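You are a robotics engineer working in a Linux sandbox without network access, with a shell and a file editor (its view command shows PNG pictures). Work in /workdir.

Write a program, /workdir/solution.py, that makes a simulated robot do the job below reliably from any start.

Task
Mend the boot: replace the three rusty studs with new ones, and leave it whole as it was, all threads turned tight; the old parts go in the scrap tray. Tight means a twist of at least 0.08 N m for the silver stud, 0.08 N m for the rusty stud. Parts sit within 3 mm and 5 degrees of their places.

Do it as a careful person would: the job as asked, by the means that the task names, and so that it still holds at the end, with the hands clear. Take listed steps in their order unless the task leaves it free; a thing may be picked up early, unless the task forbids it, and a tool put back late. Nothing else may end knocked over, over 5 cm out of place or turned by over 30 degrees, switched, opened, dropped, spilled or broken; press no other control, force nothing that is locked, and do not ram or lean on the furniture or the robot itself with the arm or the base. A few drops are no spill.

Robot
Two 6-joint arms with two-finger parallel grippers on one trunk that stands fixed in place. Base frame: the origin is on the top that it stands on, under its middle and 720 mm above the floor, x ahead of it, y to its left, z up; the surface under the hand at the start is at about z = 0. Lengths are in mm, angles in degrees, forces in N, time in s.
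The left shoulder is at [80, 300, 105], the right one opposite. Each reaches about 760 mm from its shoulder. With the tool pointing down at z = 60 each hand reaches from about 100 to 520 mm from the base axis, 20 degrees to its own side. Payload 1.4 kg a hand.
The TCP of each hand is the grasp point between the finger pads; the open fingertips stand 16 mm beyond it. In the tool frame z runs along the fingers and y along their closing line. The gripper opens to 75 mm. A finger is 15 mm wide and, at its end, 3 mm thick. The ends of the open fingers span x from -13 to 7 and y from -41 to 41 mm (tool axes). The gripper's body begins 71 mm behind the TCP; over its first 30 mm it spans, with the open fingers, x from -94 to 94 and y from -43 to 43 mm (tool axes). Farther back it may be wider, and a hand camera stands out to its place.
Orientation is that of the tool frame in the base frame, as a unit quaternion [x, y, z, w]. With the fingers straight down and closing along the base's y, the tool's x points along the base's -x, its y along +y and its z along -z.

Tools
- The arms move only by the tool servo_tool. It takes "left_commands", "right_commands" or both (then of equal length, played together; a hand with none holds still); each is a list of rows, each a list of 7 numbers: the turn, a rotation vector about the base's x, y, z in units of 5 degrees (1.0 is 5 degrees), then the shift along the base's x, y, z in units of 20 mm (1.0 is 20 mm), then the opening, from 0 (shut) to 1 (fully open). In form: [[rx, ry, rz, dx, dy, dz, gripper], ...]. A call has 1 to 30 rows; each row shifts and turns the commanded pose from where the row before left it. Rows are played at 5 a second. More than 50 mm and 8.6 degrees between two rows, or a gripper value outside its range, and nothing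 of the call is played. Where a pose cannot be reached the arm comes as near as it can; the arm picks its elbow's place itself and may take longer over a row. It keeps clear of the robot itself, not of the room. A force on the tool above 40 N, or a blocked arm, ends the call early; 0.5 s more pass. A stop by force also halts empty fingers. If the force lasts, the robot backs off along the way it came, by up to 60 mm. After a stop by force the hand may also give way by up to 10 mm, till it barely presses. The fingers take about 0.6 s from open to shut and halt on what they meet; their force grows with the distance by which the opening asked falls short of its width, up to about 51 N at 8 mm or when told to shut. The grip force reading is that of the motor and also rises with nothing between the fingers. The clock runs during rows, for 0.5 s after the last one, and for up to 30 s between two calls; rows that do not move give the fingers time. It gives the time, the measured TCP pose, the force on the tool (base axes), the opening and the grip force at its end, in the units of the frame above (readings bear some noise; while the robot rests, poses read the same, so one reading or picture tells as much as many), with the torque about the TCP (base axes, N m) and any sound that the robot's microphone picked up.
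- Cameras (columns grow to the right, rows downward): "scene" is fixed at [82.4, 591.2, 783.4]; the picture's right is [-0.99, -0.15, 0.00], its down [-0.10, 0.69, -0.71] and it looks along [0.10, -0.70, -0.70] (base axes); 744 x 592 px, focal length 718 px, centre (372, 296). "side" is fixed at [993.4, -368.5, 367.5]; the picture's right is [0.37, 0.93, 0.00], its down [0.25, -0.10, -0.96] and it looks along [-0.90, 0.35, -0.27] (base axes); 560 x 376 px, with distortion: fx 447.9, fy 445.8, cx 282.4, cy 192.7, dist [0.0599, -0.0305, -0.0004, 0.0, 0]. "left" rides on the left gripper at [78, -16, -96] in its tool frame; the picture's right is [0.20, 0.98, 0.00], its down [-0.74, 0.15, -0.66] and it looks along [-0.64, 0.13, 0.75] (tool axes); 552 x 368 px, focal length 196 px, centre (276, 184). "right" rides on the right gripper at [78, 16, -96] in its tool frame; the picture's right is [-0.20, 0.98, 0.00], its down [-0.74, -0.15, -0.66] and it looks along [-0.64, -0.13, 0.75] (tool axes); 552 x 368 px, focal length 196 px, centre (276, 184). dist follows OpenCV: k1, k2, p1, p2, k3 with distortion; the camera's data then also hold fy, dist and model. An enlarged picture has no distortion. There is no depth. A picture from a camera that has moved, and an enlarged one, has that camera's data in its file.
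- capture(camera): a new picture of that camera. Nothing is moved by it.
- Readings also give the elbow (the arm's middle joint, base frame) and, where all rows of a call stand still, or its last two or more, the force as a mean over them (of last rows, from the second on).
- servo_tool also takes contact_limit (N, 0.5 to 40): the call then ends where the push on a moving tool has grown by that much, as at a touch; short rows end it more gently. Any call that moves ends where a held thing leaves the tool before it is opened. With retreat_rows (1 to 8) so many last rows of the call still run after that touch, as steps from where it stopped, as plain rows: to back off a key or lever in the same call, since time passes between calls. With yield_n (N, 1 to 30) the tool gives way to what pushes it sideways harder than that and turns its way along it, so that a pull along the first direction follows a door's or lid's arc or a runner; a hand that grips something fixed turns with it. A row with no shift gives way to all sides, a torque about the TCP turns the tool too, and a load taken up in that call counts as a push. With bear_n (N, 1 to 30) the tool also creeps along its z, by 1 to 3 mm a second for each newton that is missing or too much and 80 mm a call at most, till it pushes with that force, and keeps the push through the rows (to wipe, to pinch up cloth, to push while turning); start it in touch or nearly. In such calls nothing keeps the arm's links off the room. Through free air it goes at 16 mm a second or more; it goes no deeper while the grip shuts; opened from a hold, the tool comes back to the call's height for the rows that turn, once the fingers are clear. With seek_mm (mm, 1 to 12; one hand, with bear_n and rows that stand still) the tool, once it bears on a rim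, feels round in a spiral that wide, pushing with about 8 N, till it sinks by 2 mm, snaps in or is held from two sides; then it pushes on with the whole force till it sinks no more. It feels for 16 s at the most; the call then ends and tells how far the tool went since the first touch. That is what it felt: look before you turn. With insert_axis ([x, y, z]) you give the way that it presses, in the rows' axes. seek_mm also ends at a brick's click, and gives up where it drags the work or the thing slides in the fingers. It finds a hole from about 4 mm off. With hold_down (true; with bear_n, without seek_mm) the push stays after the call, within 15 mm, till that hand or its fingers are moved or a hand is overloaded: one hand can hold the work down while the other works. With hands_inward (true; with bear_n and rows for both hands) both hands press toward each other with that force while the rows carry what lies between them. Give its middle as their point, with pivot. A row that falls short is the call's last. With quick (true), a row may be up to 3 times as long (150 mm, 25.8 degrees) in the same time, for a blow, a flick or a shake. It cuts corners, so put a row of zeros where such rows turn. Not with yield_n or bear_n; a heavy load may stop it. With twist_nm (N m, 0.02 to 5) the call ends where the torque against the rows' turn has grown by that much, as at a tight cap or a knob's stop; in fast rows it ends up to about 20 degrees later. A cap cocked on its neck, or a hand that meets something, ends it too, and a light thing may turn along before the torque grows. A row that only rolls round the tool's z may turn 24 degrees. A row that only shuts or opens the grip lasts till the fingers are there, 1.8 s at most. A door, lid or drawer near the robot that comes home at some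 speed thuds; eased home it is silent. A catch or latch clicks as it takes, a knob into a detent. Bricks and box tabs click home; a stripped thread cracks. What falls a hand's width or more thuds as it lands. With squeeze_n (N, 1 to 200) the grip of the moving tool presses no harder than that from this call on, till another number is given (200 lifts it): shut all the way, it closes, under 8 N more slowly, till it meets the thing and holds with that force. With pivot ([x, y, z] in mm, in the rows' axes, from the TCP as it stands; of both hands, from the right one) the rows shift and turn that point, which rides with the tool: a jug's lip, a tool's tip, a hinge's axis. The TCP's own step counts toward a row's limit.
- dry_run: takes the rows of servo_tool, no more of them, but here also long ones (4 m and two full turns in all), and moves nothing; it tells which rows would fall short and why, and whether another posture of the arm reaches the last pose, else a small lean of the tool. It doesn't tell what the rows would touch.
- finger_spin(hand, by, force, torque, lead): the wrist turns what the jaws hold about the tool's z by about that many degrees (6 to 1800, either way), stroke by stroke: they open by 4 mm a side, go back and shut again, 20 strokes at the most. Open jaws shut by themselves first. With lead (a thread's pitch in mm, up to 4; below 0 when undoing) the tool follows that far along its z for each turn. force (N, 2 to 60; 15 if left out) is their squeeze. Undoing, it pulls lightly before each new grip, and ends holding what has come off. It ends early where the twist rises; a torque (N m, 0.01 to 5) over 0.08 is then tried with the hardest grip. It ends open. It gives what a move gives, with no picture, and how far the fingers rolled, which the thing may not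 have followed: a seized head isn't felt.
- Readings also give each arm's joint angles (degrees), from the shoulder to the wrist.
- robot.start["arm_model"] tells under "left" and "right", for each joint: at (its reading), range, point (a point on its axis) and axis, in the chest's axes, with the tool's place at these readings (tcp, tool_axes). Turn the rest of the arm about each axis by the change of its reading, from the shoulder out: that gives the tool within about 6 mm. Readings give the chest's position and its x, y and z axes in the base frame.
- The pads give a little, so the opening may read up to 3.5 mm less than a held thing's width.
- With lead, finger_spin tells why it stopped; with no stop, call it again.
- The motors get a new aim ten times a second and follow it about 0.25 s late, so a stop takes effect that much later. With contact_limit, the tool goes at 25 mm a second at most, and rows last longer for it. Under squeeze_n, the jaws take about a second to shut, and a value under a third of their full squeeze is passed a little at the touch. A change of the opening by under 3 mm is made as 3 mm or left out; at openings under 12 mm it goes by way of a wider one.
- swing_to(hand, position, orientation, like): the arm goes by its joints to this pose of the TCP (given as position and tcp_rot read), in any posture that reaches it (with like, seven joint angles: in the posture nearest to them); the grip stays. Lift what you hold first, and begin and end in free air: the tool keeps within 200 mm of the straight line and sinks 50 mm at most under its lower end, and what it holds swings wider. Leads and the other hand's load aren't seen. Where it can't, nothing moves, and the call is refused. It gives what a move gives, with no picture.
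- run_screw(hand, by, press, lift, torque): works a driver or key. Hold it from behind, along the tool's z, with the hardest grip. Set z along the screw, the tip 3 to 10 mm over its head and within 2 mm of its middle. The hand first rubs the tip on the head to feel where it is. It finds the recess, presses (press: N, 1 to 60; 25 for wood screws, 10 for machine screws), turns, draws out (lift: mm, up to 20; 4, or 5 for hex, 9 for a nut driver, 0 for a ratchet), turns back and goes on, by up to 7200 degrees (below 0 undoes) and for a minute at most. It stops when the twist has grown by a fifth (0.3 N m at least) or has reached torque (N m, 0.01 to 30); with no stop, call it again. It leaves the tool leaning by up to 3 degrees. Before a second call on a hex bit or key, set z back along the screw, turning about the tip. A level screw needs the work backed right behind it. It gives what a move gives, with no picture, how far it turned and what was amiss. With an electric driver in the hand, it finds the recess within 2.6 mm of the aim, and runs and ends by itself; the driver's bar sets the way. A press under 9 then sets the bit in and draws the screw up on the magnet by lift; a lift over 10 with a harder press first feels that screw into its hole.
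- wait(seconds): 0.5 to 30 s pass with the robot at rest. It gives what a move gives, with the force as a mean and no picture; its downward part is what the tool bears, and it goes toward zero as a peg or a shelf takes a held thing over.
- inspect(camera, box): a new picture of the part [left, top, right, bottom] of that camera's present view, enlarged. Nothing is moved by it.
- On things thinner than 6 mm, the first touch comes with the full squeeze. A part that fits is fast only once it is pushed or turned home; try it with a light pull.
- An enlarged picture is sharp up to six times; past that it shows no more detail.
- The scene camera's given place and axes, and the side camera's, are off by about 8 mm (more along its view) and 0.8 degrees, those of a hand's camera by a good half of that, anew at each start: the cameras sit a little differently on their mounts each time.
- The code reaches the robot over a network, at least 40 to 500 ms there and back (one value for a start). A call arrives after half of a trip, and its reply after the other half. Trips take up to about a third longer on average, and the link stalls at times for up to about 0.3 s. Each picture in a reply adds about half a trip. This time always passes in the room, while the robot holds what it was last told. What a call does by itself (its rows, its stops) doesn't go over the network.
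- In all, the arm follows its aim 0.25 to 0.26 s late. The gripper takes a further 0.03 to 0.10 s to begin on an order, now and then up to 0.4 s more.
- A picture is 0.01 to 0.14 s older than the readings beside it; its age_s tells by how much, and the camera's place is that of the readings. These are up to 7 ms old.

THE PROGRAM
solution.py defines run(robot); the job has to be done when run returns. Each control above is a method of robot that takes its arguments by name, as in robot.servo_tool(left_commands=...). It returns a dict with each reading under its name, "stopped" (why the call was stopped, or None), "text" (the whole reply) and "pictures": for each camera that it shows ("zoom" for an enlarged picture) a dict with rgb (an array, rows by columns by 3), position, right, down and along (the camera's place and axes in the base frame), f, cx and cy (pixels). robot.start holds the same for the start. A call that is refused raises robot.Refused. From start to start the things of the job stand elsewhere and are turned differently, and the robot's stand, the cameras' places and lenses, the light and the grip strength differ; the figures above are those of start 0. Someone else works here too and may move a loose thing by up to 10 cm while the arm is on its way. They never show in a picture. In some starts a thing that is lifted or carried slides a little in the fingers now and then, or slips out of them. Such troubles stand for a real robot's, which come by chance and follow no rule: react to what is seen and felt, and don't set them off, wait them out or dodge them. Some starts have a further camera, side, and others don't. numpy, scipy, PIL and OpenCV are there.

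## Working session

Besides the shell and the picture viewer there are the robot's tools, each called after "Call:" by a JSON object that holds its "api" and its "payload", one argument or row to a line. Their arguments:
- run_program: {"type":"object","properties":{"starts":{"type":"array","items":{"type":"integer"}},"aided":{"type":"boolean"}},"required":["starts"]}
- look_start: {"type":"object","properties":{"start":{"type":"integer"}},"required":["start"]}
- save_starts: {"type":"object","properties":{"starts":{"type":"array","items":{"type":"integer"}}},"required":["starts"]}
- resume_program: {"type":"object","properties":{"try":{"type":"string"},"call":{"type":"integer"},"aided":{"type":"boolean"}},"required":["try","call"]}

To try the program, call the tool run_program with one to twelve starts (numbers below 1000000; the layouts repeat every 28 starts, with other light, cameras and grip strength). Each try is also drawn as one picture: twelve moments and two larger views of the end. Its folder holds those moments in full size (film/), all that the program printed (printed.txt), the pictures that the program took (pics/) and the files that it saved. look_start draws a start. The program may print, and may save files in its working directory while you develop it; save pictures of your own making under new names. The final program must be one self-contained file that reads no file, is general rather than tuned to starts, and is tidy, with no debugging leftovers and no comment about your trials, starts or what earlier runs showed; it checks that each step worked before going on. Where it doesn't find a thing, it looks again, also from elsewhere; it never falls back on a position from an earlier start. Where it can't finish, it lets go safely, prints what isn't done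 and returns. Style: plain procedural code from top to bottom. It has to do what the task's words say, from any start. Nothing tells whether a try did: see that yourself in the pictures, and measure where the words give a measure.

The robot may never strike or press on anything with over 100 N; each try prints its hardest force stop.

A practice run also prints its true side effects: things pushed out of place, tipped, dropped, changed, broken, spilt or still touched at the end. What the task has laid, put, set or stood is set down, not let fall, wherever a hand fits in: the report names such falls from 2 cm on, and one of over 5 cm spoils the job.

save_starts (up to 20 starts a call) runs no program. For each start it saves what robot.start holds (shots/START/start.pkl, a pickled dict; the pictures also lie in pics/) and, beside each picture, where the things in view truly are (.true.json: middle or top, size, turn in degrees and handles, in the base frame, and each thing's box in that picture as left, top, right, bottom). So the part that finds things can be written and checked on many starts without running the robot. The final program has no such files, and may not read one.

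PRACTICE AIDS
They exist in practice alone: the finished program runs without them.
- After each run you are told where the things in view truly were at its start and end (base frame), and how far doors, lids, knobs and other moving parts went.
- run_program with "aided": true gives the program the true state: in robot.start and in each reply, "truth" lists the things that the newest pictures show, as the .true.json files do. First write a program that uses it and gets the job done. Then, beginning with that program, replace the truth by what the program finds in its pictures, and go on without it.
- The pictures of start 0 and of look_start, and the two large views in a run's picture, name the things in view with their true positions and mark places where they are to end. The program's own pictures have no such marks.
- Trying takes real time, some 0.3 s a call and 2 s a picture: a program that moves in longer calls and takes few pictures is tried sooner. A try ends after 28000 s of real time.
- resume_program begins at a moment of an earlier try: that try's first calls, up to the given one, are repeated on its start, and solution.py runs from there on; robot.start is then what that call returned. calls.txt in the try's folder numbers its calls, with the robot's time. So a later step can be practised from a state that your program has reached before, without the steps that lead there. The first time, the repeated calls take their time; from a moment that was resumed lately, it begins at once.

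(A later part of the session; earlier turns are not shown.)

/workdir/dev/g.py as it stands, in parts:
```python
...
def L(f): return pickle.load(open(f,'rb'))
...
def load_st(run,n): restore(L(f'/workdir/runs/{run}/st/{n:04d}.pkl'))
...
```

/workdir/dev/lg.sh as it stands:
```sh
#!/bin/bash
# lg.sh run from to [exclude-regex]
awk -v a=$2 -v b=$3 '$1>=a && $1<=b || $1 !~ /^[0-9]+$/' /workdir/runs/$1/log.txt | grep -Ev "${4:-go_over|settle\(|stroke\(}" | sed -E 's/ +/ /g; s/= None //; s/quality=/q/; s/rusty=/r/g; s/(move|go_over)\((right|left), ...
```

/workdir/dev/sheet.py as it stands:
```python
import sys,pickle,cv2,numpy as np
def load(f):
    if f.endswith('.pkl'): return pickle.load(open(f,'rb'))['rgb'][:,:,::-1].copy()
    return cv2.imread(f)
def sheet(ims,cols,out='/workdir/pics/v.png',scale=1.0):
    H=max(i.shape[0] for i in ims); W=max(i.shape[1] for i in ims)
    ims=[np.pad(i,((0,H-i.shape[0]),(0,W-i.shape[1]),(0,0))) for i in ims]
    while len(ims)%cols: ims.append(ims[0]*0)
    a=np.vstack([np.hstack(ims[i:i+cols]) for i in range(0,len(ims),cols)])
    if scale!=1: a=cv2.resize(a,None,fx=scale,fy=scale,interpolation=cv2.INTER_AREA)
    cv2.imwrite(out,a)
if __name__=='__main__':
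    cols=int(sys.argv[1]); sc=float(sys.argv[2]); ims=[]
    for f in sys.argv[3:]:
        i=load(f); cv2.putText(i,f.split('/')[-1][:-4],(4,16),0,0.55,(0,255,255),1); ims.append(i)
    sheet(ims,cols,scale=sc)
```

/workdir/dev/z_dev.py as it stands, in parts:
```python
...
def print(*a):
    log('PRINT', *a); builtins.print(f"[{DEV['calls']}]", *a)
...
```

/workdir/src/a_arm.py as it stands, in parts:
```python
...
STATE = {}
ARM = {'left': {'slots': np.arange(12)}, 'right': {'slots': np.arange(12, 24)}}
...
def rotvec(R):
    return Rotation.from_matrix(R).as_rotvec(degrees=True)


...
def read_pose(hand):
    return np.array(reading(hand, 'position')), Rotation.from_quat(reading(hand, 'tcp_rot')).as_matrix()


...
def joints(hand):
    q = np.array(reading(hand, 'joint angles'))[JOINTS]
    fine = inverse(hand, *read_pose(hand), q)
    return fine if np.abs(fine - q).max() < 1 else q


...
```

Call:
{"api": "run_program", "payload": {
  "starts": [1,2,3,8,12,23],
  "aided": true
}}

```text
start 1: the program ran to its end; ended at 2017 s after 1058 calls; force stops 0; side effects: rusty stud0 on the floor; rusty stud0 was dropped, not set down; picture: runs/021_start1/film.png
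truly, at the start (base frame, mm): football boot middle [153.0, -22.0, 57.0], turned -106.0 degrees; silver stud middle [209.0, -384.0, 9.0], turned -96.0 degrees; silver stud middle [201.0, 66.0, 120.0], turned -106.0 degrees; silver stud middle [117.0, -38.0, 120.0], turned -106.0 degrees; silver stud middle [320.0, -212.0, 9.0], turned -115.0 degrees; silver stud middle [249.0, -484.0, 9.0], turned -106.0 degrees; silver stud middle [156.0, -108.0, 120.0], turned -106.0 degrees; rusty stud middle [159.0, 78.0, 120.0], turned -106.0 degrees; rusty stud middle [175.0, -54.0, 120.0], turned -106.0 degrees; rusty stud middle [106.0, -94.0, 120.0], turned -106.0 degrees; scrap tray top [368.0, -349.0, 12.0], turned 49.0 degrees; black right sandal middle [416.0, 260.0, 40.0], turned 136.0 degrees; scrap tray middle [368.0, -349.0, 19.0], turned 49.0 degrees; stud board middle [332.0, -368.0, 9.0], turned -87.0 degrees; cotton swab middle [568.0, 389.0, 27.0], turned -74.0 degrees; cotton swab middle [565.0, 396.0, 23.0], turned -99.0 degrees
truly, at the end (base frame, mm): football boot middle [153.0, -19.0, 57.0], turned -106.0 degrees; silver stud middle [175.0, -51.0, 120.0], turned -135.0 degrees; silver stud middle [201.0, 69.0, 120.0], turned -106.0 degrees; silver stud middle [117.0, -34.0, 120.0], turned -106.0 degrees; silver stud middle [160.0, 81.0, 120.0], turned -156.0 degrees; silver stud middle [105.0, -90.0, 120.0], turned 77.0 degrees; silver stud middle [155.0, -105.0, 120.0], turned -106.0 degrees; rusty stud middle [-589.0, -336.0, -711.0], turned 126.0 degrees; rusty stud middle [378.0, -352.0, 24.0], turned 110.0 degrees; rusty stud middle [348.0, -385.0, 24.0], turned 51.0 degrees; scrap tray top [368.0, -349.0, 12.0], turned 49.0 degrees; stud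 board middle [332.0, -368.0, 9.0], turned -87.0 degrees; scrap tray middle [368.0, -349.0, 19.0], turned 49.0 degrees; cream brush cup middle [310.0, -570.0, 48.0], turned -90.0 degrees; black right sandal middle [416.0, 260.0, 40.0], turned 136.0 degrees; cotton swab middle [565.0, 396.0, 23.0], turned -99.0 degrees
[106] take_out: the scrap tray is out of reach
[109] take_out: the scrap tray is out of reach
[112] take_out: the scrap tray is out of reach
[115] take_out: the scrap tray is out of reach
[118] take_out: the scrap tray is out of reach
[121] gather_scrap: the scrap tray is out of reach
[124] gather_scrap: the scrap tray is out of reach
[127] gather_scrap: the scrap tray is out of reach
[281] gather_scrap: the scrap tray is out of reach
[284] gather_scrap: the scrap tray is out of reach
[287] gather_scrap: the scrap tray is out of reach
[373] take_out: the scrap tray is out of reach
[411] gather_scrap: no loose rusty stud is to be seen
[440] gather_scrap: no loose rusty stud is to be seen
[469] gather_scrap: no loose rusty stud is to be seen
[1028] gather_scrap: a stud is not where it was seen
[1057] gather_scrap: no loose rusty stud is to be seen
[1058] Not done: a rusty stud is not in the tray

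start 2: the program ran to its end; ended at 698 s after 372 calls; force stops 0; side effects: none; picture: runs/021_start2/film.png
truly, at the start (base frame, mm): football boot middle [199.0, 50.0, 57.0], turned -98.0 degrees; silver stud middle [302.0, -332.0, 17.0], turned -89.0 degrees; silver stud middle [234.0, 144.0, 120.0], turned -98.0 degrees; silver stud middle [165.0, 30.0, 120.0], turned -98.0 degrees; silver stud middle [244.0, -159.0, 10.0], turned -19.0 degrees; silver stud middle [215.0, -288.0, 9.0], turned -132.0 degrees; silver stud middle [212.0, -35.0, 120.0], turned -98.0 degrees; rusty stud middle [192.0, 150.0, 120.0], turned -98.0 degrees; rusty stud middle [225.0, 21.0, 120.0], turned -98.0 degrees; rusty stud middle [161.0, -27.0, 120.0], turned -98.0 degrees; scrap tray top [387.0, -178.0, 12.0], turned 40.0 degrees; black right sandal middle [416.0, 360.0, 40.0], turned 136.0 degrees; pale blue toothbrush middle [415.0, 191.0, 7.0], turned 95.0 degrees; stud board middle [334.0, -263.0, 9.0], turned -87.0 degrees; scrap tray middle [387.0, -178.0, 19.0], turned 40.0 degrees; cream brush cup middle [310.0, -470.0, 48.0], turned -90.0 degrees
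truly, at the end (base frame, mm): football boot middle [199.0, 50.0, 57.0], turned -98.0 degrees; silver stud middle [265.0, -330.0, 27.0], turned 178.0 degrees; silver stud middle [234.0, 144.0, 120.0], turned -98.0 degrees; silver stud middle [166.0, 30.0, 120.0], turned -98.0 degrees; silver stud middle [244.0, -159.0, 10.0], turned -22.0 degrees; silver stud middle [215.0, -288.0, 9.0], turned -132.0 degrees; silver stud middle [213.0, -35.0, 120.0], turned -98.0 degrees; rusty stud middle [418.0, -120.0, 21.0], turned -127.0 degrees; rusty stud middle [389.0, -158.0, 21.0], turned 120.0 degrees; rusty stud middle [403.0, -137.0, 22.0], turned 113.0 degrees; scrap tray top [387.0, -178.0, 12.0], turned 40.0 degrees; stud board middle [334.0, -263.0, 9.0], turned -87.0 degrees; cream brush cup middle [310.0, -470.0, 48.0], turned -90.0 degrees; black right sandal middle [416.0, 360.0, 40.0], turned 136.0 degrees; scrap tray middle [387.0, -178.0, 19.0], turned 40.0 degrees; pale blue toothbrush middle [415.0, 191.0, 7.0], turned 95.0 degrees
[286] put_in: the right hand fell short of its place
[295] put_in: the right hand fell short of its place
[300] put_in: the right hand fell short of its place
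[301] put_in: the right hand fell short of its place
[317] put_in: a stud is not where it was seen
[342] put_in: the right hand fell short of its place
[356] put_in: the right hand fell short of its place
[357] put_in: the right hand fell short of its place
[368] put_in: the right hand fell short of its place
[369] put_in: the right hand fell short of its place
[370] put_in: the right hand fell short of its place
[371] put_in: the right hand fell short of its place
[372] put_in: the right hand fell short of its place
[372] put_in: a place is out of reach
[372] put_in: a place is out of reach
[372] put_in: a place is out of reach
[372] put_in: a place is out of reach
[372] put_in: a place is out of reach
[372] put_in: a place is out of reach
[372] put_in: a place is out of reach
[372] put_in: a place is out of reach
[372] put_in: a place is out of reach
[372] put_in: a place is out of reach
[372] put_in: a place is out of reach
[372] gather_scrap: a place is out of reach
[372] gather_scrap: a place is out of reach
[372] clear_hands: a place is out of reach
[372] clear_hands: a place is out of reach
[372] clear_hands: a place is out of reach
[372] clear_hands: a place is out of reach
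[372] clear_hands: a place is out of reach
[372] Not done: seat 1 has no tight new stud; seat 4 has no tight new stud; seat 5 has no tight new stud; a rusty stud is not in the tray

start 3: the program ran to its end; ended at 926 s after 606 calls; force stops 1, the hardest at 63 N; side effects: rusty stud3 was dropped, not set down; picture: runs/021_start3/film.png
truly, at the start (base frame, mm): football boot middle [196.0, 57.0, 57.0], turned -86.0 degrees; silver stud middle [232.0, -287.0, 9.0], turned 91.0 degrees; silver stud middle [212.0, 157.0, 120.0], turned -86.0 degrees; silver stud middle [168.0, 31.0, 120.0], turned -86.0 degrees; silver stud middle [228.0, -115.0, 9.0], turned -60.0 degrees; silver stud middle [340.0, -369.0, 9.0], turned 179.0 degrees; silver stud middle [227.0, -22.0, 120.0], turned -86.0 degrees; rusty stud middle [169.0, 154.0, 120.0], turned -86.0 degrees; rusty stud middle [228.0, 35.0, 120.0], turned -86.0 degrees; rusty stud middle [175.0, -26.0, 120.0], turned -86.0 degrees; scrap tray top [430.0, -236.0, 12.0], turned -88.0 degrees; black right sandal middle [416.0, 360.0, 40.0], turned 136.0 degrees; scrap tray middle [430.0, -236.0, 19.0], turned -88.0 degrees; stud board middle [390.0, -237.0, 9.0], turned -88.0 degrees; pale blue toothbrush middle [415.0, 191.0, 7.0], turned 95.0 degrees; cream brush cup middle [310.0, -470.0, 48.0], turned -90.0 degrees
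truly, at the end (base frame, mm): football boot middle [196.0, 57.0, 57.0], turned -87.0 degrees; silver stud middle [232.0, -287.0, 9.0], turned 91.0 degrees; silver stud middle [212.0, 157.0, 120.0], turned -87.0 degrees; silver stud middle [168.0, 31.0, 120.0], turned -87.0 degrees; silver stud middle [319.0, -181.0, 27.0], turned -18.0 degrees; silver stud middle [246.0, -261.0, 9.0], turned 54.0 degrees; silver stud middle [227.0, -23.0, 120.0], turned -87.0 degrees; rusty stud middle [452.0, -229.0, 21.0], turned 144.0 degrees; rusty stud middle [96.0, -116.0, 9.0], turned 34.0 degrees; rusty stud middle [137.0, -445.0, 12.0], turned 109.0 degrees; scrap tray top [430.0, -236.0, 12.0], turned -88.0 degrees; stud board middle [390.0, -237.0, 9.0], turned -88.0 degrees; scrap tray middle [430.0, -236.0, 19.0], turned -88.0 degrees; black right sandal middle [416.0, 360.0, 40.0], turned 136.0 degrees; cream brush cup middle [310.0, -470.0, 48.0], turned -90.0 degrees; pale blue toothbrush middle [415.0, 191.0, 7.0], turned 95.0 degrees
he scrap tray is out of reach
[246] gather_scrap: the scrap tray is out of reach
[249] gather_scrap: the scrap tray is out of reach
[252] gather_scrap: the scrap tray is out of reach
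[314] take_out: the scrap tray is out of reach
[317] take_out: the scrap tray is out of reach
[320] take_out: the scrap tray is out of reach
[323] take_out: the scrap tray is out of reach
[326] take_out: the scrap tray is out of reach
[329] gather_scrap: the scrap tray is out of reach
[332] gather_scrap: the scrap tray is out of reach
[335] gather_scrap: the scrap tray is out of reach
[347] put_in: a stud is not where it was seen
[363] put_in: the fingers met something beside a stud
[405] put_in: the fingers met something beside a stud
[418] put_in: a stud is not where it was seen
[471] put_in: the fingers met something beside a stud
[472] put_in: the right hand fell short of its place
[473] put_in: the right hand fell short of its place
[488] put_in: the right hand fell short of its place
[489] put_in: the right hand fell short of its place
[490] put_in: the right hand fell short of its place
[505] put_in: the right hand fell short of its place
[506] put_in: the right hand fell short of its place
[517] put_in: the right hand fell short of its place
[532] put_in: the right hand fell short of its place
[533] put_in: the right hand fell short of its place
[544] put_in: the right hand fell short of its place
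[545] put_in: the right hand fell short of its place
[556] put_in: the right hand fell short of its place
[557] put_in: the right hand fell short of its place
[572] put_in: the right hand fell short of its place
[573] put_in: the right hand fell short of its place
[583] put_in: the right hand fell short of its place
[584] put_in: the right hand fell short of its place
[599] put_in: the right hand fell short of its place
[600] gather_scrap: the right hand fell short of its place
[601] gather_scrap: the right hand fell short of its place
[602] clear_hands: the right hand fell short of its place
[603] clear_hands: the right hand fell short of its place
[604] clear_hands: the right hand fell short of its place
[605] clear_hands: the right hand fell short of its place
[606] clear_hands: stopped in row 7 (right hand): the force on the tool passed its limit at 63 N (the readings are from after the stop); the commanded pose is now the measured one
[606] Not done: seat 1 has no tight new stud; seat 4 has no tight new stud; seat 5 has no tight new stud; a rusty stud is not in the tray

start 8: the program ran to its end; ended at 1767 s after 964 calls; force stops 0; side effects: stud board was pushed out of place; toothbrush was pushed out of place; scrap tray was pushed out of place; picture: runs/021_start8/film.png
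truly, at the start (base frame, mm): football boot middle [236.0, 24.0, 57.0], turned -44.0 degrees; silver stud middle [214.0, -301.0, 10.0], turned 153.0 degrees; silver stud middle [180.0, 108.0, 120.0], turned -44.0 degrees; silver stud middle [232.0, -14.0, 120.0], turned -44.0 degrees; silver stud middle [211.0, -349.0, 9.0], turned -140.0 degrees; silver stud middle [227.0, -389.0, 9.0], turned 34.0 degrees; silver stud middle [312.0, -14.0, 120.0], turned -44.0 degrees; rusty stud middle [150.0, 78.0, 120.0], turned -44.0 degrees; rusty stud middle [274.0, 29.0, 120.0], turned -44.0 degrees; rusty stud middle [276.0, -51.0, 120.0], turned -44.0 degrees; scrap tray top [375.0, -255.0, 12.0], turned -90.0 degrees; scrap tray middle [375.0, -255.0, 19.0], turned -90.0 degrees; black right sandal middle [416.0, 360.0, 40.0], turned 136.0 degrees; stud board middle [335.0, -255.0, 9.0], turned -90.0 degrees; pale blue toothbrush middle [415.0, 191.0, 7.0], turned 95.0 degrees; cream brush cup middle [310.0, -470.0, 48.0], turned -90.0 degrees
truly, at the end (base frame, mm): football boot middle [236.0, 24.0, 57.0], turned -44.0 degrees; silver stud middle [147.0, -470.0, 12.0], turned -82.0 degrees; silver stud middle [180.0, 108.0, 120.0], turned -44.0 degrees; silver stud middle [233.0, -14.0, 120.0], turned -42.0 degrees; silver stud middle [264.0, -316.0, 9.0], turned -67.0 degrees; silver stud middle [274.0, 29.0, 120.0], turned -142.0 degrees; silver stud middle [313.0, -13.0, 120.0], turned -44.0 degrees; rusty stud middle [465.0, 343.0, 30.0], turned 104.0 degrees; rusty stud middle [240.0, 346.0, 9.0], turned -114.0 degrees; rusty stud middle [150.0, 77.0, 120.0], turned -99.0 degrees; scrap tray top [357.0, 224.0, 21.0], turned 64.0 degrees; cream brush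 cup middle [310.0, -470.0, 48.0], turned -90.0 degrees; black right sandal middle [416.0, 360.0, 40.0], turned 136.0 degrees; scrap tray middle [357.0, 225.0, 28.0], turned 64.0 degrees; sponge middle [450.0, -510.0, 16.0]; steel dish for used swabs middle [300.0, -600.0, 9.0], turned -2.0 degrees
[400] take_out: the scrap tray is out of reach
[403] take_out: the scrap tray is out of reach
[406] take_out: the scrap tray is out of reach
[409] take_out: the scrap tray is out of reach
[412] take_out: the scrap tray is out of reach
[415] gather_scrap: the scrap tray is out of reach
[418] gather_scrap: the scrap tray is out of reach
[421] gather_scrap: the scrap tray is out of reach
[758] put_in: the right hand fell short of its place
[759] put_in: the right hand fell short of its place
[760] put_in: stopped in row 4 (right hand): the held thing left the tool; the commanded pose is now the measured one
[812] put_in: stopped in row 3 (right hand): the held thing left the tool; the commanded pose is now the measured one
[848] put_in: the floor was not felt under a stud
[862] put_in: the floor was not felt under a stud
[876] put_in: the floor was not felt under a stud
[890] put_in: the floor was not felt under a stud
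[906] gather_scrap: the scrap tray is not where it was seen
[922] gather_scrap: the scrap tray is not where it was seen
[936] clear_hands: the floor was not felt under a stud
[950] clear_hands: the floor was not felt under a stud
[964] Not done: seat 5 has no tight new stud; a rusty stud is not in the tray

start 12: the program ran to its end; ended at 1645 s after 1085 calls; force stops 0; side effects: boot stud4 on the floor; rusty stud4 is still touched; rusty stud3 was dropped, not set down; picture: runs/021_start12/film.png
truly, at the start (base frame, mm): football boot middle [306.0, 18.0, 57.0], turned -89.0 degrees; silver stud middle [432.0, -180.0, 10.0], turned 4.0 degrees; silver stud middle [326.0, 116.0, 120.0], turned -89.0 degrees; silver stud middle [276.0, -7.0, 120.0], turned -89.0 degrees; silver stud middle [207.0, -200.0, 9.0], turned -16.0 degrees; silver stud middle [223.0, -329.0, 9.0], turned -136.0 degrees; silver stud middle [333.0, -63.0, 120.0], turned -89.0 degrees; rusty stud middle [283.0, 116.0, 120.0], turned -89.0 degrees; rusty stud middle [336.0, -6.0, 120.0], turned -89.0 degrees; rusty stud middle [281.0, -64.0, 120.0], turned -89.0 degrees; scrap tray top [426.0, -294.0, 12.0], turned -99.0 degrees; scrap tray middle [426.0, -294.0, 19.0], turned -99.0 degrees; stud board middle [386.0, -288.0, 9.0], turned -99.0 degrees; black right sandal middle [416.0, 360.0, 40.0], turned 136.0 degrees; pale blue toothbrush middle [415.0, 191.0, 7.0], turned 95.0 degrees; cream brush cup middle [310.0, -470.0, 48.0], turned -90.0 degrees
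truly, at the end (base frame, mm): football boot middle [298.0, 36.0, 57.0], turned -85.0 degrees; silver stud middle [268.0, 133.0, 120.0], turned -94.0 degrees; silver stud middle [311.0, 136.0, 120.0], turned -70.0 degrees; silver stud middle [270.0, 9.0, 120.0], turned -83.0 degrees; silver stud middle [238.0, -291.0, 9.0], turned -147.0 degrees; silver stud middle [-1157.0, -881.0, -711.0], turned -18.0 degrees; silver stud middle [331.0, -43.0, 120.0], turned -85.0 degrees; rusty stud middle [176.0, -94.0, 9.0], turned -143.0 degrees; rusty stud middle [153.0, -369.0, 9.0], turned -6.0 degrees; rusty stud middle [323.0, -217.0, 14.0], turned -111.0 degrees; scrap tray top [108.0, 92.0, 4.0], turned 135.0 degrees; cream brush cup middle [310.0, -470.0, 48.0], turned -90.0 degrees; black right sandal middle [416.0, 360.0, 40.0], turned 136.0 degrees; stud board middle [437.0, 40.0, 77.0], turned 16.0 degrees; white wipe middle [506.0, 10.0, 24.0], its own corners [[492.0, 86.0, 12.0], [448.0, -72.0, 22.0], [570.0, -68.0, 0.0], [515.0, 80.0, 4.0]], 62% lying open; black sandal sole middle [617.0, -234.0, 15.0], turned -90.0 degrees
[283] take_out: the scrap tray is out of reach
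[286] take_out: the scrap tray is out of reach
[289] take_out: the scrap tray is out of reach
[292] take_out: the scrap tray is out of reach
[295] take_out: the scrap tray is out of reach
[298] gather_scrap: the scrap tray is out of reach
[301] gather_scrap: the scrap tray is out of reach
[304] gather_scrap: the scrap tray is out of reach
[370] take_out: the scrap tray is out of reach
[373] take_out: the scrap tray is out of reach
[376] take_out: the scrap tray is out of reach
[379] take_out: the scrap tray is out of reach
[382] take_out: the scrap tray is out of reach
[385] gather_scrap: the scrap tray is out of reach
[388] gather_scrap: the scrap tray is out of reach
[391] gather_scrap: the scrap tray is out of reach
[403] put_in: a stud is not where it was seen
[421] put_in: the fingers met something beside a stud
[545] put_in: the fingers missed the stud
[626] put_in: stopped in row 15 (right hand): the held thing left the tool; the commanded pose is now the measured one
[642] put_in: a stud is not where it was seen
[675] put_in: a stud is not where it was seen
[690] put_in: a stud is not where it was seen
[729] put_in: a stud is not where it was seen
[750] put_in: a stud is not where it was seen
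[790] put_in: a stud is not where it was seen
[830] put_in: a place is out of reach
[846] put_in: a place is out of reach
[862] put_in: a place is out of reach
[877] put_in: a stud is not where it was seen
[889] put_in: a stud is not where it was seen
[905] put_in: a place is out of reach
[920] put_in: a stud is not where it was seen
[936] put_in: a place is out of reach
[979] put_in: a stud is not where it was seen
[1012] gather_scrap: the scrap tray is out of reach
[1015] gather_scrap: the scrap tray is out of reach
[1029] clear_hands: the floor was not felt under a stud
[1043] clear_hands: the floor was not felt under a stud
[1057] clear_hands: the floor was not felt under a stud
[1071] clear_hands: the floor was not felt under a stud
[1085] clear_hands: the floor was not felt under a stud
[1085] Not done: seat 4 has no tight new stud; seat 5 has no tight new stud; a rusty stud is not in the tray

start 23: the program ran to its end; ended at 1555 s after 892 calls; force stops 0; side effects: none; picture: runs/021_start23/film.png
truly, at the start (base frame, mm): football boot middle [176.0, 22.0, 57.0], turned -67.0 degrees; silver stud middle [209.0, -191.0, 9.0], turned 103.0 degrees; silver stud middle [157.0, 121.0, 120.0], turned -67.0 degrees; silver stud middle [158.0, -13.0, 120.0], turned -67.0 degrees; silver stud middle [254.0, -410.0, 9.0], turned -10.0 degrees; silver stud middle [383.0, -113.0, 9.0], turned 15.0 degrees; silver stud middle [233.0, -43.0, 120.0], turned -67.0 degrees; rusty stud middle [117.0, 103.0, 120.0], turned -67.0 degrees; rusty stud middle [213.0, 11.0, 120.0], turned -67.0 degrees; rusty stud middle [185.0, -63.0, 120.0], turned -67.0 degrees; scrap tray top [372.0, -271.0, 12.0], turned -91.0 degrees; scrap tray middle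 [372.0, -271.0, 19.0], turned -91.0 degrees; black right sandal middle [416.0, 360.0, 40.0], turned 136.0 degrees; stud board middle [332.0, -270.0, 9.0], turned -91.0 degrees; pale blue toothbrush middle [415.0, 191.0, 7.0], turned 95.0 degrees; cream brush cup middle [310.0, -470.0, 48.0], turned -90.0 degrees
truly, at the end (base frame, mm): football boot middle [177.0, 18.0, 57.0], turned -67.0 degrees; silver stud middle [186.0, -67.0, 120.0], turned -127.0 degrees; silver stud middle [158.0, 117.0, 120.0], turned -67.0 degrees; silver stud middle [159.0, -17.0, 120.0], turned -67.0 degrees; silver stud middle [214.0, 7.0, 120.0], turned 17.0 degrees; silver stud middle [118.0, 100.0, 120.0], turned -144.0 degrees; silver stud middle [233.0, -47.0, 120.0], turned -67.0 degrees; rusty stud middle [394.0, -264.0, 21.0], turned -72.0 degrees; rusty stud middle [257.0, -295.0, 27.0], turned 150.0 degrees; rusty stud middle [346.0, -278.0, 24.0], turned 64.0 degrees; scrap tray top [372.0, -271.0, 12.0], turned -91.0 degrees; stud board middle [332.0, -270.0, 9.0], turned -91.0 degrees; scrap tray middle [372.0, -271.0, 19.0], turned -91.0 degrees; cream brush cup middle [310.0, -470.0, 48.0], turned -90.0 degrees; black right sandal middle [416.0, 360.0, 40.0], turned 136.0 degrees; sponge middle [450.0, -510.0, 16.0]
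truly, parts that move: steel pump dish slides from 0 (shut) to 6 (open) mm: -0 at the start, -0 to -0 on the way, -0 at the end
[195] take_out: the scrap tray is out of reach
[198] take_out: the scrap tray is out of reach
[201] take_out: the scrap tray is out of reach
[204] take_out: the scrap tray is out of reach
[207] take_out: the scrap tray is out of reach
[210] gather_scrap: the scrap tray is out of reach
[213] gather_scrap: the scrap tray is out of reach
[216] gather_scrap: the scrap tray is out of reach
[319] gather_scrap: the scrap tray is out of reach
[322] gather_scrap: the scrap tray is out of reach
[325] gather_scrap: the scrap tray is out of reach
[338] put_in: a stud is not where it was seen
[449] put_in: the stud did not find its hole
[875] gather_scrap: the scrap tray is out of reach
[878] gather_scrap: the scrap tray is out of reach
[891] clear_hands: a stud is not where it was seen
[892] Not done: a rusty stud is not in the tray
```

```bash
cd /workdir; W=190 dev/lg.sh 021_start1 0 22 'settle\(|stroke\(|roll\('; echo ...; W=220 dev/lg.sh 021_start1 98 108 'settle\(|stroke\(|roll\('; for s in 1 2 3 8 12 23; do tail -1 runs/021_start$s/log.txt; done
```

```text
 1 0 calibrate_camera(left) = True cpu2
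 2 0 calibrate_camera(right) = True 
 2 0 > get_bearings()
 2 0 > find(boot)
 4 10 go_over([248.4,431.9,181], <y35 z[0,0,-1]>) -> l [248.5,433,180.9] <y34 z[0.03,0.02,-1]> F[1.1, 1.4, 1.7] Tz-0.03 w75.0 g0.0 
 5 15 go_over([122.8,-105.7,181], <y72 z[0,0,-1]>) -> r [122.8,-103.8,180.8] <y72 z[0.01,0.05,-1]> F[1.1, 0.8, 0.3] Tz0.04 w75.0 g0.0 
 6 15 refind boot q0.76 d [-5,-33.1,0.9] [-3.5,1.3,1.6]
 7 18 go_over([187.9,-81.9,181], <y60 z[0,0,-1]>) -> r [185.9,-81.9,180.2] <y59 z[0.06,0.11,-0.99]> F[-1.3, -2.4, -1.4] Tz-0.01 w75.0 g0.1 
 8 18 refind boot q0.81 d [-2.9,-2.3,-1] [-0.2,0.2,-0.3]
 8 18 > find(board)
 9 22 go_over([200,-300,181], <y0 z[0,0,-1]>) -> r [204.4,-302.2,183.3] <y-0 z[0.32,-0.01,-0.95]> F[1.4, 2.2, 2.8] Tz-0.02 w75.0 g0.1 
 11 29 go_over([256,-361.1,181], <y-17 z[0,0,-1]>) -> r [251.6,-360.7,180.3] <y-18 z[0.14,-0.05,-0.99]> F[-1.2, 1.1, -1.8] Tz-0.03 w75.0 g0.1 
 12 29 refind board q0.65 d [3.6,1.5,-8.2] [1,0.5,-0.7]
 12 29 > find(scrap tray)
 13 32 go_over([200,-300,181], <y0 z[0,0,-1]>) -> r [203.4,-300.4,182.1] <y1 z[0.3,0,-0.95]> F[-0.1, -1.9, 0.4] Tz0.03 w75.0 g0.1 
 15 32 refind board q0.69 d [-1.9,0.8,2.6] [-0.7,-0.9,0.7]
 15 32 spot_tray(pic) = True [402.6,-343.5,23.1] 
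 15 32 cups ([342.4,-566.4,97.1])
 15 32 > take_out(0)
 15 32 > unscrew(0)
 15 32 > begin_strokes(0)
 16 43 go_over([257,-334.7,181], <y-10 z[0,0,-1]>) -> r [253.2,-334,180.3] <y-10 z[0.12,-0.02,-0.99]> F[-1.5, 0.2, -1.9] Tz0.04 w75.0 g0.0 
 17 47 go_over([167.5,94,181], <y-62 z[0,0,-1]>) -> l [167.1,90.5,181.3] <y-62 z[0.01,-0.04,-1]> F[0.7, -0.5, 0.7] Tz0.04 w75.0 g0.1 
 18 47 refind boot q0.68 d [-27.4,-20.6,10.6] [-4.1,-0.7,-1]
 20 51 move([151.2,71,160.9], <y-73 z[0.03,-0.1,-0.99]>) -> l [151.6,71.3,160.6] <y-73 z[0.03,-0.1,-0.99]> F[0.7, -2.2, 2.1] Tz0.04 w31.4 g0.0 
 21 51 refind boot q0.69 d [-1.9,-3.4,2.7] [-1,0.3,-0.1]
 22 51 seated_stud(left, 0) = {out=0.30 flats=15.00 rTrue} TRUE rusty [159, 78, 120] yaw-106.0 tilt0 z[108, 133] 
...
 98 223 refind boot q0.79 d [1.1,1.1,-4.7] [0.2,0.4,-0.3]
 99 226 move([174.2,79.3,149.2], <y-247 z[-0.1,0.24,-0.97]>) -> r [172.8,79.2,144.7] <y-247 z[-0.11,0.22,-0.97]> F[0.6, 5.2, 2.2] Tz0.0 w31.1 g0.1 
 100 226 refind boot q0.78 d [-0.6,1,0] [0.1,0.6,0.1]
 101 228 move([173.9,79.8,137.2], <y-247 z[-0.1,0.24,-0.97]>) -> r [174.5,78.9,137.3] <y-247 z[-0.1,0.23,-0.97]> F[1.5, 4, 1.5] Tz-0.05 w31.1 g0.0 
 102 230 shut(right, 30) = 16.20 -> r [174,79,137] <y-247 z[-0.11,0.24,-0.97]> F[-0.3, 2, -0.7] Tz-0.02 w16.2 g29.2 
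 103 231 move([174,79,143], <y-247 z[-0.11,0.24,-0.97]>) -> r [173.5,79.2,143.9] <y-247 z[-0.1,0.24,-0.96]> F[-0.8, -0.5, -0.9] Tz0.03 w16.2 g28.8 
 103 231 comes_out(0) = True -> r [173.5,79.2,143.9] <y-247 z[-0.1,0.24,-0.96]> F[-0.8, -0.5, -0.9] Tz0.03 w16.2 g28.8 
 103 231 > put_in_tray()
 103 231 > view_tray()
 104 236 go_over([387.7,-341.6,181], <y-7 z[0,0,-1]>) -> r [390.6,-342.2,181] <y-7 z[0.2,-0.03,-0.98]> F[0.1, 0, -0.7] Tz0.01 w16.2 g28.9 
 105 236 spot_tray(pic) = True [397.4,-344.9,13.8] 
 105 236 cups ([344,-571.6,84.7])
 105 236 spot_tray(pic) = True [397.4,-344.9,13.8] 
 105 236 < view_tray = () 
 106 236 measure_held() = True ([-0.6,0.1,11.4], <y-91 z[-0.23,0.01,-0.97]>) world ([393.5,-342.5,170], <y84 z[0.02,0.01,1]>)TRUE rusty [370, -349, 179] yaw-8.0 tilt5 z[166, 192] 
 106 236 PRINT take_out: the scrap tray is out of reach
 106 236 > take_out(0)
 106 236 > put_in_tray()
 106 236 > view_tray()
 107 240 go_over([382.6,-342.9,181], <y-8 z[0,0,-1]>) -> r [385.7,-342.9,181.4] <y-7 z[0.2,-0.02,-0.98]> F[2.1, -1, 0.5] Tz-0.02 w16.2 g28.4 
 108 240 spot_tray(pic) = True [397.8,-344.2,13.8] 
 108 240 cups ([341.5,-562.2,90.1])
 108 240 spot_tray(pic) = True [397.8,-344.2,13.8] 
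 108 240 < view_tray = () 
1058   2017  END real 2962 cpu 155
 372    698  END real 1030 cpu 77
 606    926  END real 1478 cpu 180
 964   1767  END real 2734 cpu 148
1085   1645  END real 2685 cpu 467
 892   1555  END real 2387 cpu 90
```

```bash
cd /workdir; W=250 dev/lg.sh 021_start2 278 302 'settle\(|stroke\(|roll\('
```

```text
 278 550 move([398.4,-139.6,27.4], <y61 z[0,0,-1]>) -> r [395.9,-141.3,29.4] <y61 z[-0.01,-0.01,-1]> F[0.1, -0.5, 1.8] Tz0.02 w16.0 g33.5 
 279 552 move([398.4,-139.6,22.4], <y61 z[0,0,-1]>) -> r [395.9,-141.1,27.3] <y61 z[-0.01,-0,-1]> F[-1, -0.8, 5.5] Tz0.05 w16.0 g33.3 
 280 553 move([398.4,-139.6,18.9], <y61 z[0,0,-1]>) -> r [396.1,-141.3,27.1] <y61 z[-0.01,-0,-1]> F[0.2, 0, 7.2] Tz0.03 w16.0 g33.8 
 281 554 move([396.1,-141.3,26.1], <y61 z[0,0,-1]>) -> r [396,-141.5,29.1] <y61 z[0.01,0,-1]> F[3.8, 2.2, 3.9] Tz0.0 w16.0 g33.7 
 283 557 move([395.4,-142.2,53.9], <y61 z[0,0,-1]>) -> r [396.7,-141.7,48.7] <y61 z[0,-0,-1]> F[1.6, 1.3, -0.9] Tz0.03 w27.2 g0.1 
 283 557 < set_down = ([397,-139.9,16.9], <y-209 z[-0.02,0,1]>) 
 283 557 > gather_scrap(3)
 283 557 > view_tray()
 284 560 go_over([367,-184.1,181], <y21 z[0,0,-1]>) -> r [372.8,-179.4,181.9] <y21 z[0.09,0.03,-1]> F[2.7, 1.3, 0.2] Tz0.0 w27.2 g0.1 
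 285 560 spot_tray(pic) = True [381.3,-179.2,15.9] 
 285 560 spot_tray(pic) = True [381.3,-179.2,15.9] 
 285 560 < view_tray = ([382.3,-158.2,6.9], [406.3,-125.2,6.9], [406.3,-125.2,6.9]) 
 285 560 > put_in(0)
 285 560 > find_loose(False, 3)
 286 563 PRINT put_in: the right hand fell short of its place
 286 563 > put_in(0)
 286 563 > find_loose(False, 3)
 287 565 go_over([200,-300,181], <y0 z[0,0,-1]>) -> r [194.6,-288.6,169.8] <y0 z[0.01,-0,-1]> F[-0.1, 0.8, -0.5] Tz0.05 w27.2 g0.0 
 288 565 refind board q0.66 d [2,1.1,0.1] [0,-0.8,-0.9]
 288 565 spot_tray(pic) = True [388.3,-177.5,16.4] 
 288 565 cups ([530.4,111,109.2], [295.3,-470.5,99.6])
 289 565 lying_stud = {p=[236.4,-647,8.7] R=<y-212 z[-0.78,0.51,0.35]> q0.29 high=-0.82 rFalse} TRUE none cpu2
 290 565 lying_stud = {p=[201.9,-293.2,13.5] R=<y-221 z[-0.75,0.66,-0.02]> q0.52 high=4.88 rFalse} TRUE silver [215, -288, 9] yaw-132.0 tilt91 z[0, 17] 
 290 565 < find_loose = {p=[201.9,-293.2,13.5] R=<y-221 z[-0.75,0.66,-0.02]> q0.52 high=4.88 rFalse} 
 290 565 > pick_up({p=[201.9,-293.2,13.5] R=<y-221 z[-0.75,0.66,-0.02]> q0.52 high=4.88 rFalse})
 291 571 go_over([181.9,-294.1,181], <y3 z[0,0,-1]>) -> r [183.8,-291.1,173.7] <y2 z[0.07,-0,-1]> F[0.3, -1.1, -0.3] Tz0.0 w27.2 g0.1 
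 292 571 refind board q0.66 d [0.9,1.9,0.3] [0,-0.1,0.5]
 292 571 spot_tray(pic) = True [391.8,-174.2,11.2] 
 292 571 cups ([530.4,111,109.2], [297.9,-473,97.7])
 293 571 lying_stud = {p=[202.2,-293,12.5] R=<y-221 z[-0.75,0.66,-0.02]> q0.53 high=3.96 rFalse} TRUE silver [215, -288, 9] yaw-132.0 tilt91 z[0, 17] 
 293 571 plan_grip = ([198.2,-291.7,24.6], <y79 z[0.2,-0.04,-0.98]>, 38) 
 295 577 PRINT put_in: the right hand fell short of its place
 295 577 > put_in(0)
 295 577 > find_loose(False, 3)
 296 580 go_over([200,-300,181], <y0 z[0,0,-1]>) -> r [203.9,-281.9,184.5] <y0 z[0.12,-0.01,-0.99]> F[-0.9, 0, -0.9] Tz-0.01 w38.2 g0.1 
 297 580 refind board q0.67 d [0.6,-0.6,-0.1] [0.6,-0.2,-0.2]
 297 580 spot_tray(pic) = True [365.1,-193.3,35.6] 
 297 580 cups ([530.4,111,109.2], [297.2,-473.1,98])
 298 580 lying_stud = {p=[202.3,-292.8,12.9] R=<y-222 z[-0.74,0.67,-0.02]> q0.49 high=4.27 rFalse} TRUE silver [215, -288, 9] yaw-132.0 tilt91 z[0, 17] 
 299 580 lying_stud = {p=[231.8,-162.8,13.7] R=<y-142 z[-0.8,-0.57,0.2]> q0.55 high=4.46 rFalse} TRUE silver [244, -159, 10] yaw-21.0 tilt78 z[-4, 25] cpu2
 299 580 < find_loose = {p=[231.8,-162.8,13.7] R=<y-142 z[-0.8,-0.57,0.2]> q0.55 high=4.46 rFalse} 
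 299 580 > pick_up({p=[231.8,-162.8,13.7] R=<y-142 z[-0.8,-0.57,0.2]> q0.55 high=4.46 rFalse})
 300 587 PRINT put_in: the right hand fell short of its place
 300 587 > put_in(0)
 300 587 > find_loose(False, 3)
 301 589 PRINT put_in: the right hand fell short of its place
 301 589 > put_in(0)
 301 589 > find_loose(False, 3)
 302 591 go_over([200,-300,181], <y0 z[0,0,-1]>) -> r [199.7,-292.3,177.1] <y-1 z[0.02,-0,-1]> F[-1.6, 0.2, -2.2] Tz0.0 w38.2 g0.1 
```

```bash
cd /workdir; ls runs/021_start2; sed -n '284,288p' runs/021_start2/calls.txt | cut -c1-400; python3 - <<'E'
import sys; sys.path.insert(0,'dev')
from g import *
import os
run='021_start2'
for f in sorted(glob.glob(f'runs/{run}/st/*.pkl')):
    n=int(f[-8:-4]); load_st(run,n); a=ARM['right']
    print(n,'sag',a['sag'],'q',joints('right').round(0),'aim-read',(a['aim'][0]-read_pose('right')[0]).round(1),rotvec(a['aim'][1]@read_pose('right')[1].T).round(1), STATE['reading'].get('text','')[:0])
    if n in (286,295,300): print(STATE['reading']['text'][:900])
    if n>305: break
E
```

```text
calls.txt
film
film.png
log.txt
pics
pk
printed.txt
solution.py
st
284 559.7 s servo_tool
285 560.1 s capture
286 563.2 s servo_tool
287 564.9 s servo_tool
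288 565.2 s capture
2 sag [0. 0. 0. 0. 0. 0.] q [ 1. 26. 74. 81. 89.  1.] aim-read [0. 0. 0.] [0. 0. 0.] 
15 sag [-0.06 -0.03 -0.01 -0.21  0.    0.12] q [  1. -20. 108.  87.  91.   1.] aim-read [-1.7 -1.9 -1.3] [-0.4  0.  -0.5] 
101 sag [-0.06 -0.03 -0.01 -0.21  0.    0.23] q [-10.  -6.  97.  83.  91.   0.] aim-read [-0.1  1.   0. ] [ 0.  -0.3 -0.2] 
115 sag [-0.09 -0.22 -0.27  0.15  0.07 -0.19] q [76. 37. 48. 69. 93. 10.] aim-read [ 1.3 -1.3 -0.1] [-0.7 -0.1  0.1] 
126 sag [-0.07 -0.12 -0.51  0.37  0.04 -0.15] q [ 27.  22.  92.  52.  84. -33.] aim-read [1.4 0.  9.3] [ 0.3 -0.8  0.1] 
128 sag [-0.07 -0.12 -0.51  1.63  0.04  0.12] q [21. 21. 66. 85. 90.  0.] aim-read [-8.6 -3.8  4.2] [-0.9  1.2 -0.5] 
194 sag [-0.13 -0.01 -0.25 -0.24 -0.04 -0.35] q [  72.   13.   85.   76.   90. -114.] aim-read [ 1.3  0.7 -0.2] [-0.3  0.   0.3] 
205 sag [-0.17 -0.35 -0.27 -0.08 -0.04 -0.07] q [ 26.  21.  94.  50.  83. -35.] aim-read [1.7 0.4 9.2] [ 0.5 -1.  -0.2] 
207 sag [-0.21 -0.35 -0.27  1.17 -0.04 -0.07] q [21. 20. 66. 85. 90. -1.] aim-read [-6.6 -6.8  2.6] [-0.8  1.2 -0.4] 
272 sag [-0.16 -0.36  0.1   0.12  0.08 -0.37] q [  81.   -1.  100.   76.   90. -112.] aim-read [ 1.2 -0.7  1. ] [-0.3 -0.  -0. ] 
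283 sag [ 0.02 -0.41 -0.23  0.4   0.08 -0.28] q [ 30.  31.  80.  64.  91. -33.] aim-read [ 0.7  0.4 10.5] [ 0.5 -0.8  0.3] 
285 sag [-0.32 -0.41  0.08  1.2   0.08 -0.28] q [22. 20. 65. 85. 91. -0.] aim-read [-9.1 -6.6  2.4] [-0.3  1.6 -0.6] 
286 sag [ -5.74 -11.51  12.26   1.2    0.08  -0.09] q [ 7. -9. 95. 87. 91. -0.] aim-read [-58.5 -23.1 -17. ] [-0.4  1.5 -6.4] 
time: 563.2
left_position: [252.9, 440.7, 182.3]
left_tcp_rot: [-0.286, 0.958, 0.004, 0.018]
left_force: [0.2, 0.2, -0.3]
left_wrist_torque: [0.01, -0.01, 0.02]
left_grip_width: 31.1
left_finger_force: 0.1
left_joint angles: [-35.8, 1.7, 0.0, 89.4, 86.8, 89.7, -2.5]
left_elbow: [83.1, 316.1, 369.0]
right_position: [262.9, -278.2, 198.2]
right_tcp_rot: [-0.062, 0.996, -0.007, 0.061]
right_force: [0.8, 1.2, -0.2]
right_wrist_torque: [0.03, -0.03, 0.02]
right_grip_width: 27.2
right_finger_force: 0.0
right_joint angles: [7.2, -9.2, 0.0, 95.3, 86.9, 91.2, -0.1]
right_elbow: [38.0, -303.0, 366.1]
right hand out of reach, approached as far as the arm can: row 7 (row 7: joint 4 at its end (1 is at the shoulder); short by 10.0 mm and 1.0 degrees)
right joints allow a turn about the tool's z of: [60.0, -60.0]
chest position: [-0.1, 0.1, 104.9]
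chest axes: [[1.0, 0.0, 0.0], [0.0, 1.0, 0.0], [0.0, 0
290 sag [ -9.51 -11.51  10.16   1.47   0.08  -2.88] q [  5. -21. 111.  85.  91.   4.] aim-read [-50.  -23.2 -15. ] [-0.   0.  -6.5] 
295 sag [ -1.88 -15.44   9.07   6.16   0.26   3.91] q [ 21. -32. 145.  54.  98. -60.] aim-read [-52.9 -23.7 -18.4] [ 0.5 -0.5 -5.9] 
time: 577.1
left_position: [252.9, 440.8, 182.3]
left_tcp_rot: [-0.286, 0.958, 0.004, 0.018]
left_force: [-0.6, 0.0, 0.9]
left_wrist_torque: [0.01, 0.0, 0.0]
left_grip_width: 31.1
left_finger_force: 0.1
left_joint angles: [-35.8, 1.8, 0.0, 89.4, 86.8, 89.7, -2.5]
left_elbow: [83.1, 316.1, 369.0]
right_position: [230.2, -298.1, 55.5]
right_tcp_rot: [-0.636, 0.761, -0.1, 0.086]
right_force: [-0.1, -0.8, 1.4]
right_wrist_torque: [-0.03, 0.07, 0.04]
right_grip_width: 38.2
right_finger_force: 0.2
right_joint angles: [21.3, -32.3, 0.0, 145.2, 53.9, 97.8, -59.3]
right_elbow: [-53.0, -344.1, 327.9]
right joints allow a turn about the tool's z of: [40.0, -50.0]
chest position: [-0.1, 0.1, 104.9]
chest axes: [[1.0, 0.0, 0.0], [0.0, 1.0, 0.0], [0.0, 0.0, 1.0]]
299 sag [ -8.9  -11.6    8.39   5.02  -1.24  -2.12] q [  9. -24. 109.  83.  93.   8.] aim-read [-52.7 -22.2 -11.9] [ 1.1  1.4 -6.4] 
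300 sag [  1.25 -11.6   11.65   1.79  -0.02   6.25] q [30. -6. 93. 87. 89. -8.] aim-read [-55.9 -22.8 -12.9] [-0.9  1.8 -5.1] 
time: 586.9
left_position: [252.9, 440.8, 182.2]
left_tcp_rot: [-0.286, 0.958, 0.004, 0.018]
left_force: [-1.3, 0.6, 0.0]
left_wrist_torque: [0.04, 0.0, -0.01]
left_grip_width: 31.1
left_finger_force: 0.1
left_joint angles: [-35.8, 1.8, 0.0, 89.4, 86.8, 89.7, -2.6]
left_elbow: [83.1, 316.1, 369.0]
right_position: [250.1, -193.4, 196.3]
right_tcp_rot: [-0.327, 0.943, 0.023, 0.052]
right_force: [-1.1, -0.4, -1.4]
right_wrist_torque: [0.0, -0.08, -0.02]
right_grip_width: 38.2
right_finger_force: 0.1
right_joint angles: [29.8, -5.9, 0.0, 92.9, 86.6, 88.4, -8.4]
right_elbow: [54.2, -303.0, 368.1]
right joints allow a turn about the tool's z of: [70.0, -50.0]
chest position: [-0.1, 0.1, 104.9]
chest axes: [[1.0, 0.0, 0.0], [0.0, 1.0, 0.0], [0.0, 0.0, 1.0]]
301 sag [ -7.89 -11.95  10.63   2.09  -0.02  -1.16] q [ 11. -19. 110.  85.  91.   9.] aim-read [-52.3 -25.8 -14.1] [-0.3  0.1 -6.6] 
310 sag [-10.26 -11.95   9.47   2.09  -0.04  -4.13] q [  4. -21. 109.  85.  91.   4.] aim-read [-51.  -24.4 -12.7] [ 0.   0.1 -6. ] 
```

```bash
cd /workdir; python3 - <<'E'
import sys; sys.path.insert(0,'dev')
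from g import *
import re,collections
C=collections.Counter(); ex={}
for f in glob.glob('runs/021_start*/st/*.pkl')+glob.glob('runs/021_start2/pk/*.pkl'):
    d=L(f); r=(d.get('state') or d)['reading']
    for l in r.get('text','').split('\n'):
        if re.match(r'(time|left_|right_|chest)',l) or 'joints allow' in l: continue
        k=re.sub(r'-?[\d.]+','#',l)[:230]; C[k]+=1; ex[k]=f
for k,c in C.most_common(14): print(c,k,ex[k][-22:])
E
W=250 dev/lg.sh 021_start2 116 130 'settle\(|stroke\(|roll\('
```

```text
14 right hand out of reach, approached as far as the arm can: row # (row #: joint # at its end (# is at the shoulder); short by # mm and # degrees) 021_start3/st/0604.pkl
1 right hand out of reach, approached as far as the arm can: row # (row #: the arm would meet the robot's body; short by # mm and # degrees) 021_start3/st/0532.pkl
1 stops so far: #, the hardest at # N 021_start3/st/0606.pkl
1 stopped in row # (right hand): the force on the tool passed its limit at # N (the readings are from after the stop); the commanded pose is now the measured one 021_start3/st/0606.pkl
1 heard: thud 021_start8/st/0758.pkl
 116 233 go_over([350.8,-187.2,181], <y21 z[0,0,-1]>) -> r [356.7,-186.7,181.3] <y21 z[0.05,0.02,-1]> F[0.4, 1.2, -0.4] Tz0.0 w15.8 g29.4 
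 117 233 spot_tray(pic) = True [380.1,-181.9,17.5] 
 117 233 spot_tray(pic) = True [380.1,-181.9,17.5] 
 117 233 < view_tray = () 
 118 233 measure_held() = True ([3.3,0.1,16.5], <y-91 z[-0.38,-0.01,-0.93]>) world ([354.4,-187.4,164.6], <y-248 z[0.31,0.11,0.94]>)TRUE rusty [366, -184, 168] yaw82.0 tilt16 z[152, 183] 
 119 238 go_over([397.5,-140.9,87.1], <y60 z[0.1,0.18,-0.98]>) -> r [391.8,-144.5,84] <y60 z[0.08,0.16,-0.98]> F[1.7, 1.1, 0.7] Tz-0.03 w15.8 g28.9 
 120 238 > set_down([397.5,-140.9,27.1], <y60 z[0.1,0.18,-0.98]>)
 121 240 move([397.5,-140.9,35.1], <y60 z[0.1,0.18,-0.98]>) -> r [398.4,-142.9,38] <y60 z[0.11,0.18,-0.98]> F[2.3, 1.8, 0.6] Tz-0.03 w15.8 g29.2 
 122 241 move([397.5,-140.9,30.1], <y60 z[0.1,0.18,-0.98]>) -> r [397.3,-142.4,34.5] <y60 z[0.11,0.18,-0.98]> F[0, 0.5, 2.4] Tz-0.04 w15.8 g29.3 
 123 243 move([397.5,-140.9,26.6], <y60 z[0.1,0.18,-0.98]>) -> r [397.1,-141.9,34] <y60 z[0.11,0.18,-0.98]> F[0.7, 0.8, 5.9] Tz-0.05 w15.8 g29.3 
 124 244 move([397.1,-141.9,33], <y60 z[0.1,0.18,-0.98]>) -> r [397.4,-142.4,35.2] <y60 z[0.11,0.18,-0.98]> F[-3, -0.4, 0.5] Tz0.0 w15.8 g29.2 
 126 247 move([397.7,-142.7,60.6], <y60 z[0.1,0.18,-0.98]>) -> r [398.8,-142.3,58.3] <y60 z[0.1,0.18,-0.98]> F[-0.9, 0, -1.5] Tz0.01 w26.8 g0.1 
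 126 247 < set_down = ([397.5,-142.2,18.4], <y-209 z[0.09,0.15,0.98]>) 
 126 247 > gather_scrap(1)
 126 247 > view_tray()
 127 250 go_over([366,-187.1,181], <y20 z[0,0,-1]>) -> r [372.1,-186.8,179.9] <y20 z[0.07,0.03,-1]> F[2.9, 1.3, 1.5] Tz0.02 w26.8 g0.0 
 128 250 spot_tray(pic) = True [381,-182.9,17.4] 
 128 250 spot_tray(pic) = True [381,-182.9,17.4] 
 128 250 < view_tray = ([407,-116.9,8.4]) 
 128 250 > take_out(3)
 128 250 > unscrew(3)
 128 250 > begin_strokes(3)
 129 255 go_over([208.7,5.8,181], <y64 z[0,0,-1]>) -> r [212.1,11.1,183.8] <y64 z[0.04,0.09,-1]> F[0.6, -0.4, 0.7] Tz0.03 w26.8 g0.1 
 130 255 refind boot q0.73 d [-3.5,-1.9,-0.7] [-0.6,-0.5,0.7]
```

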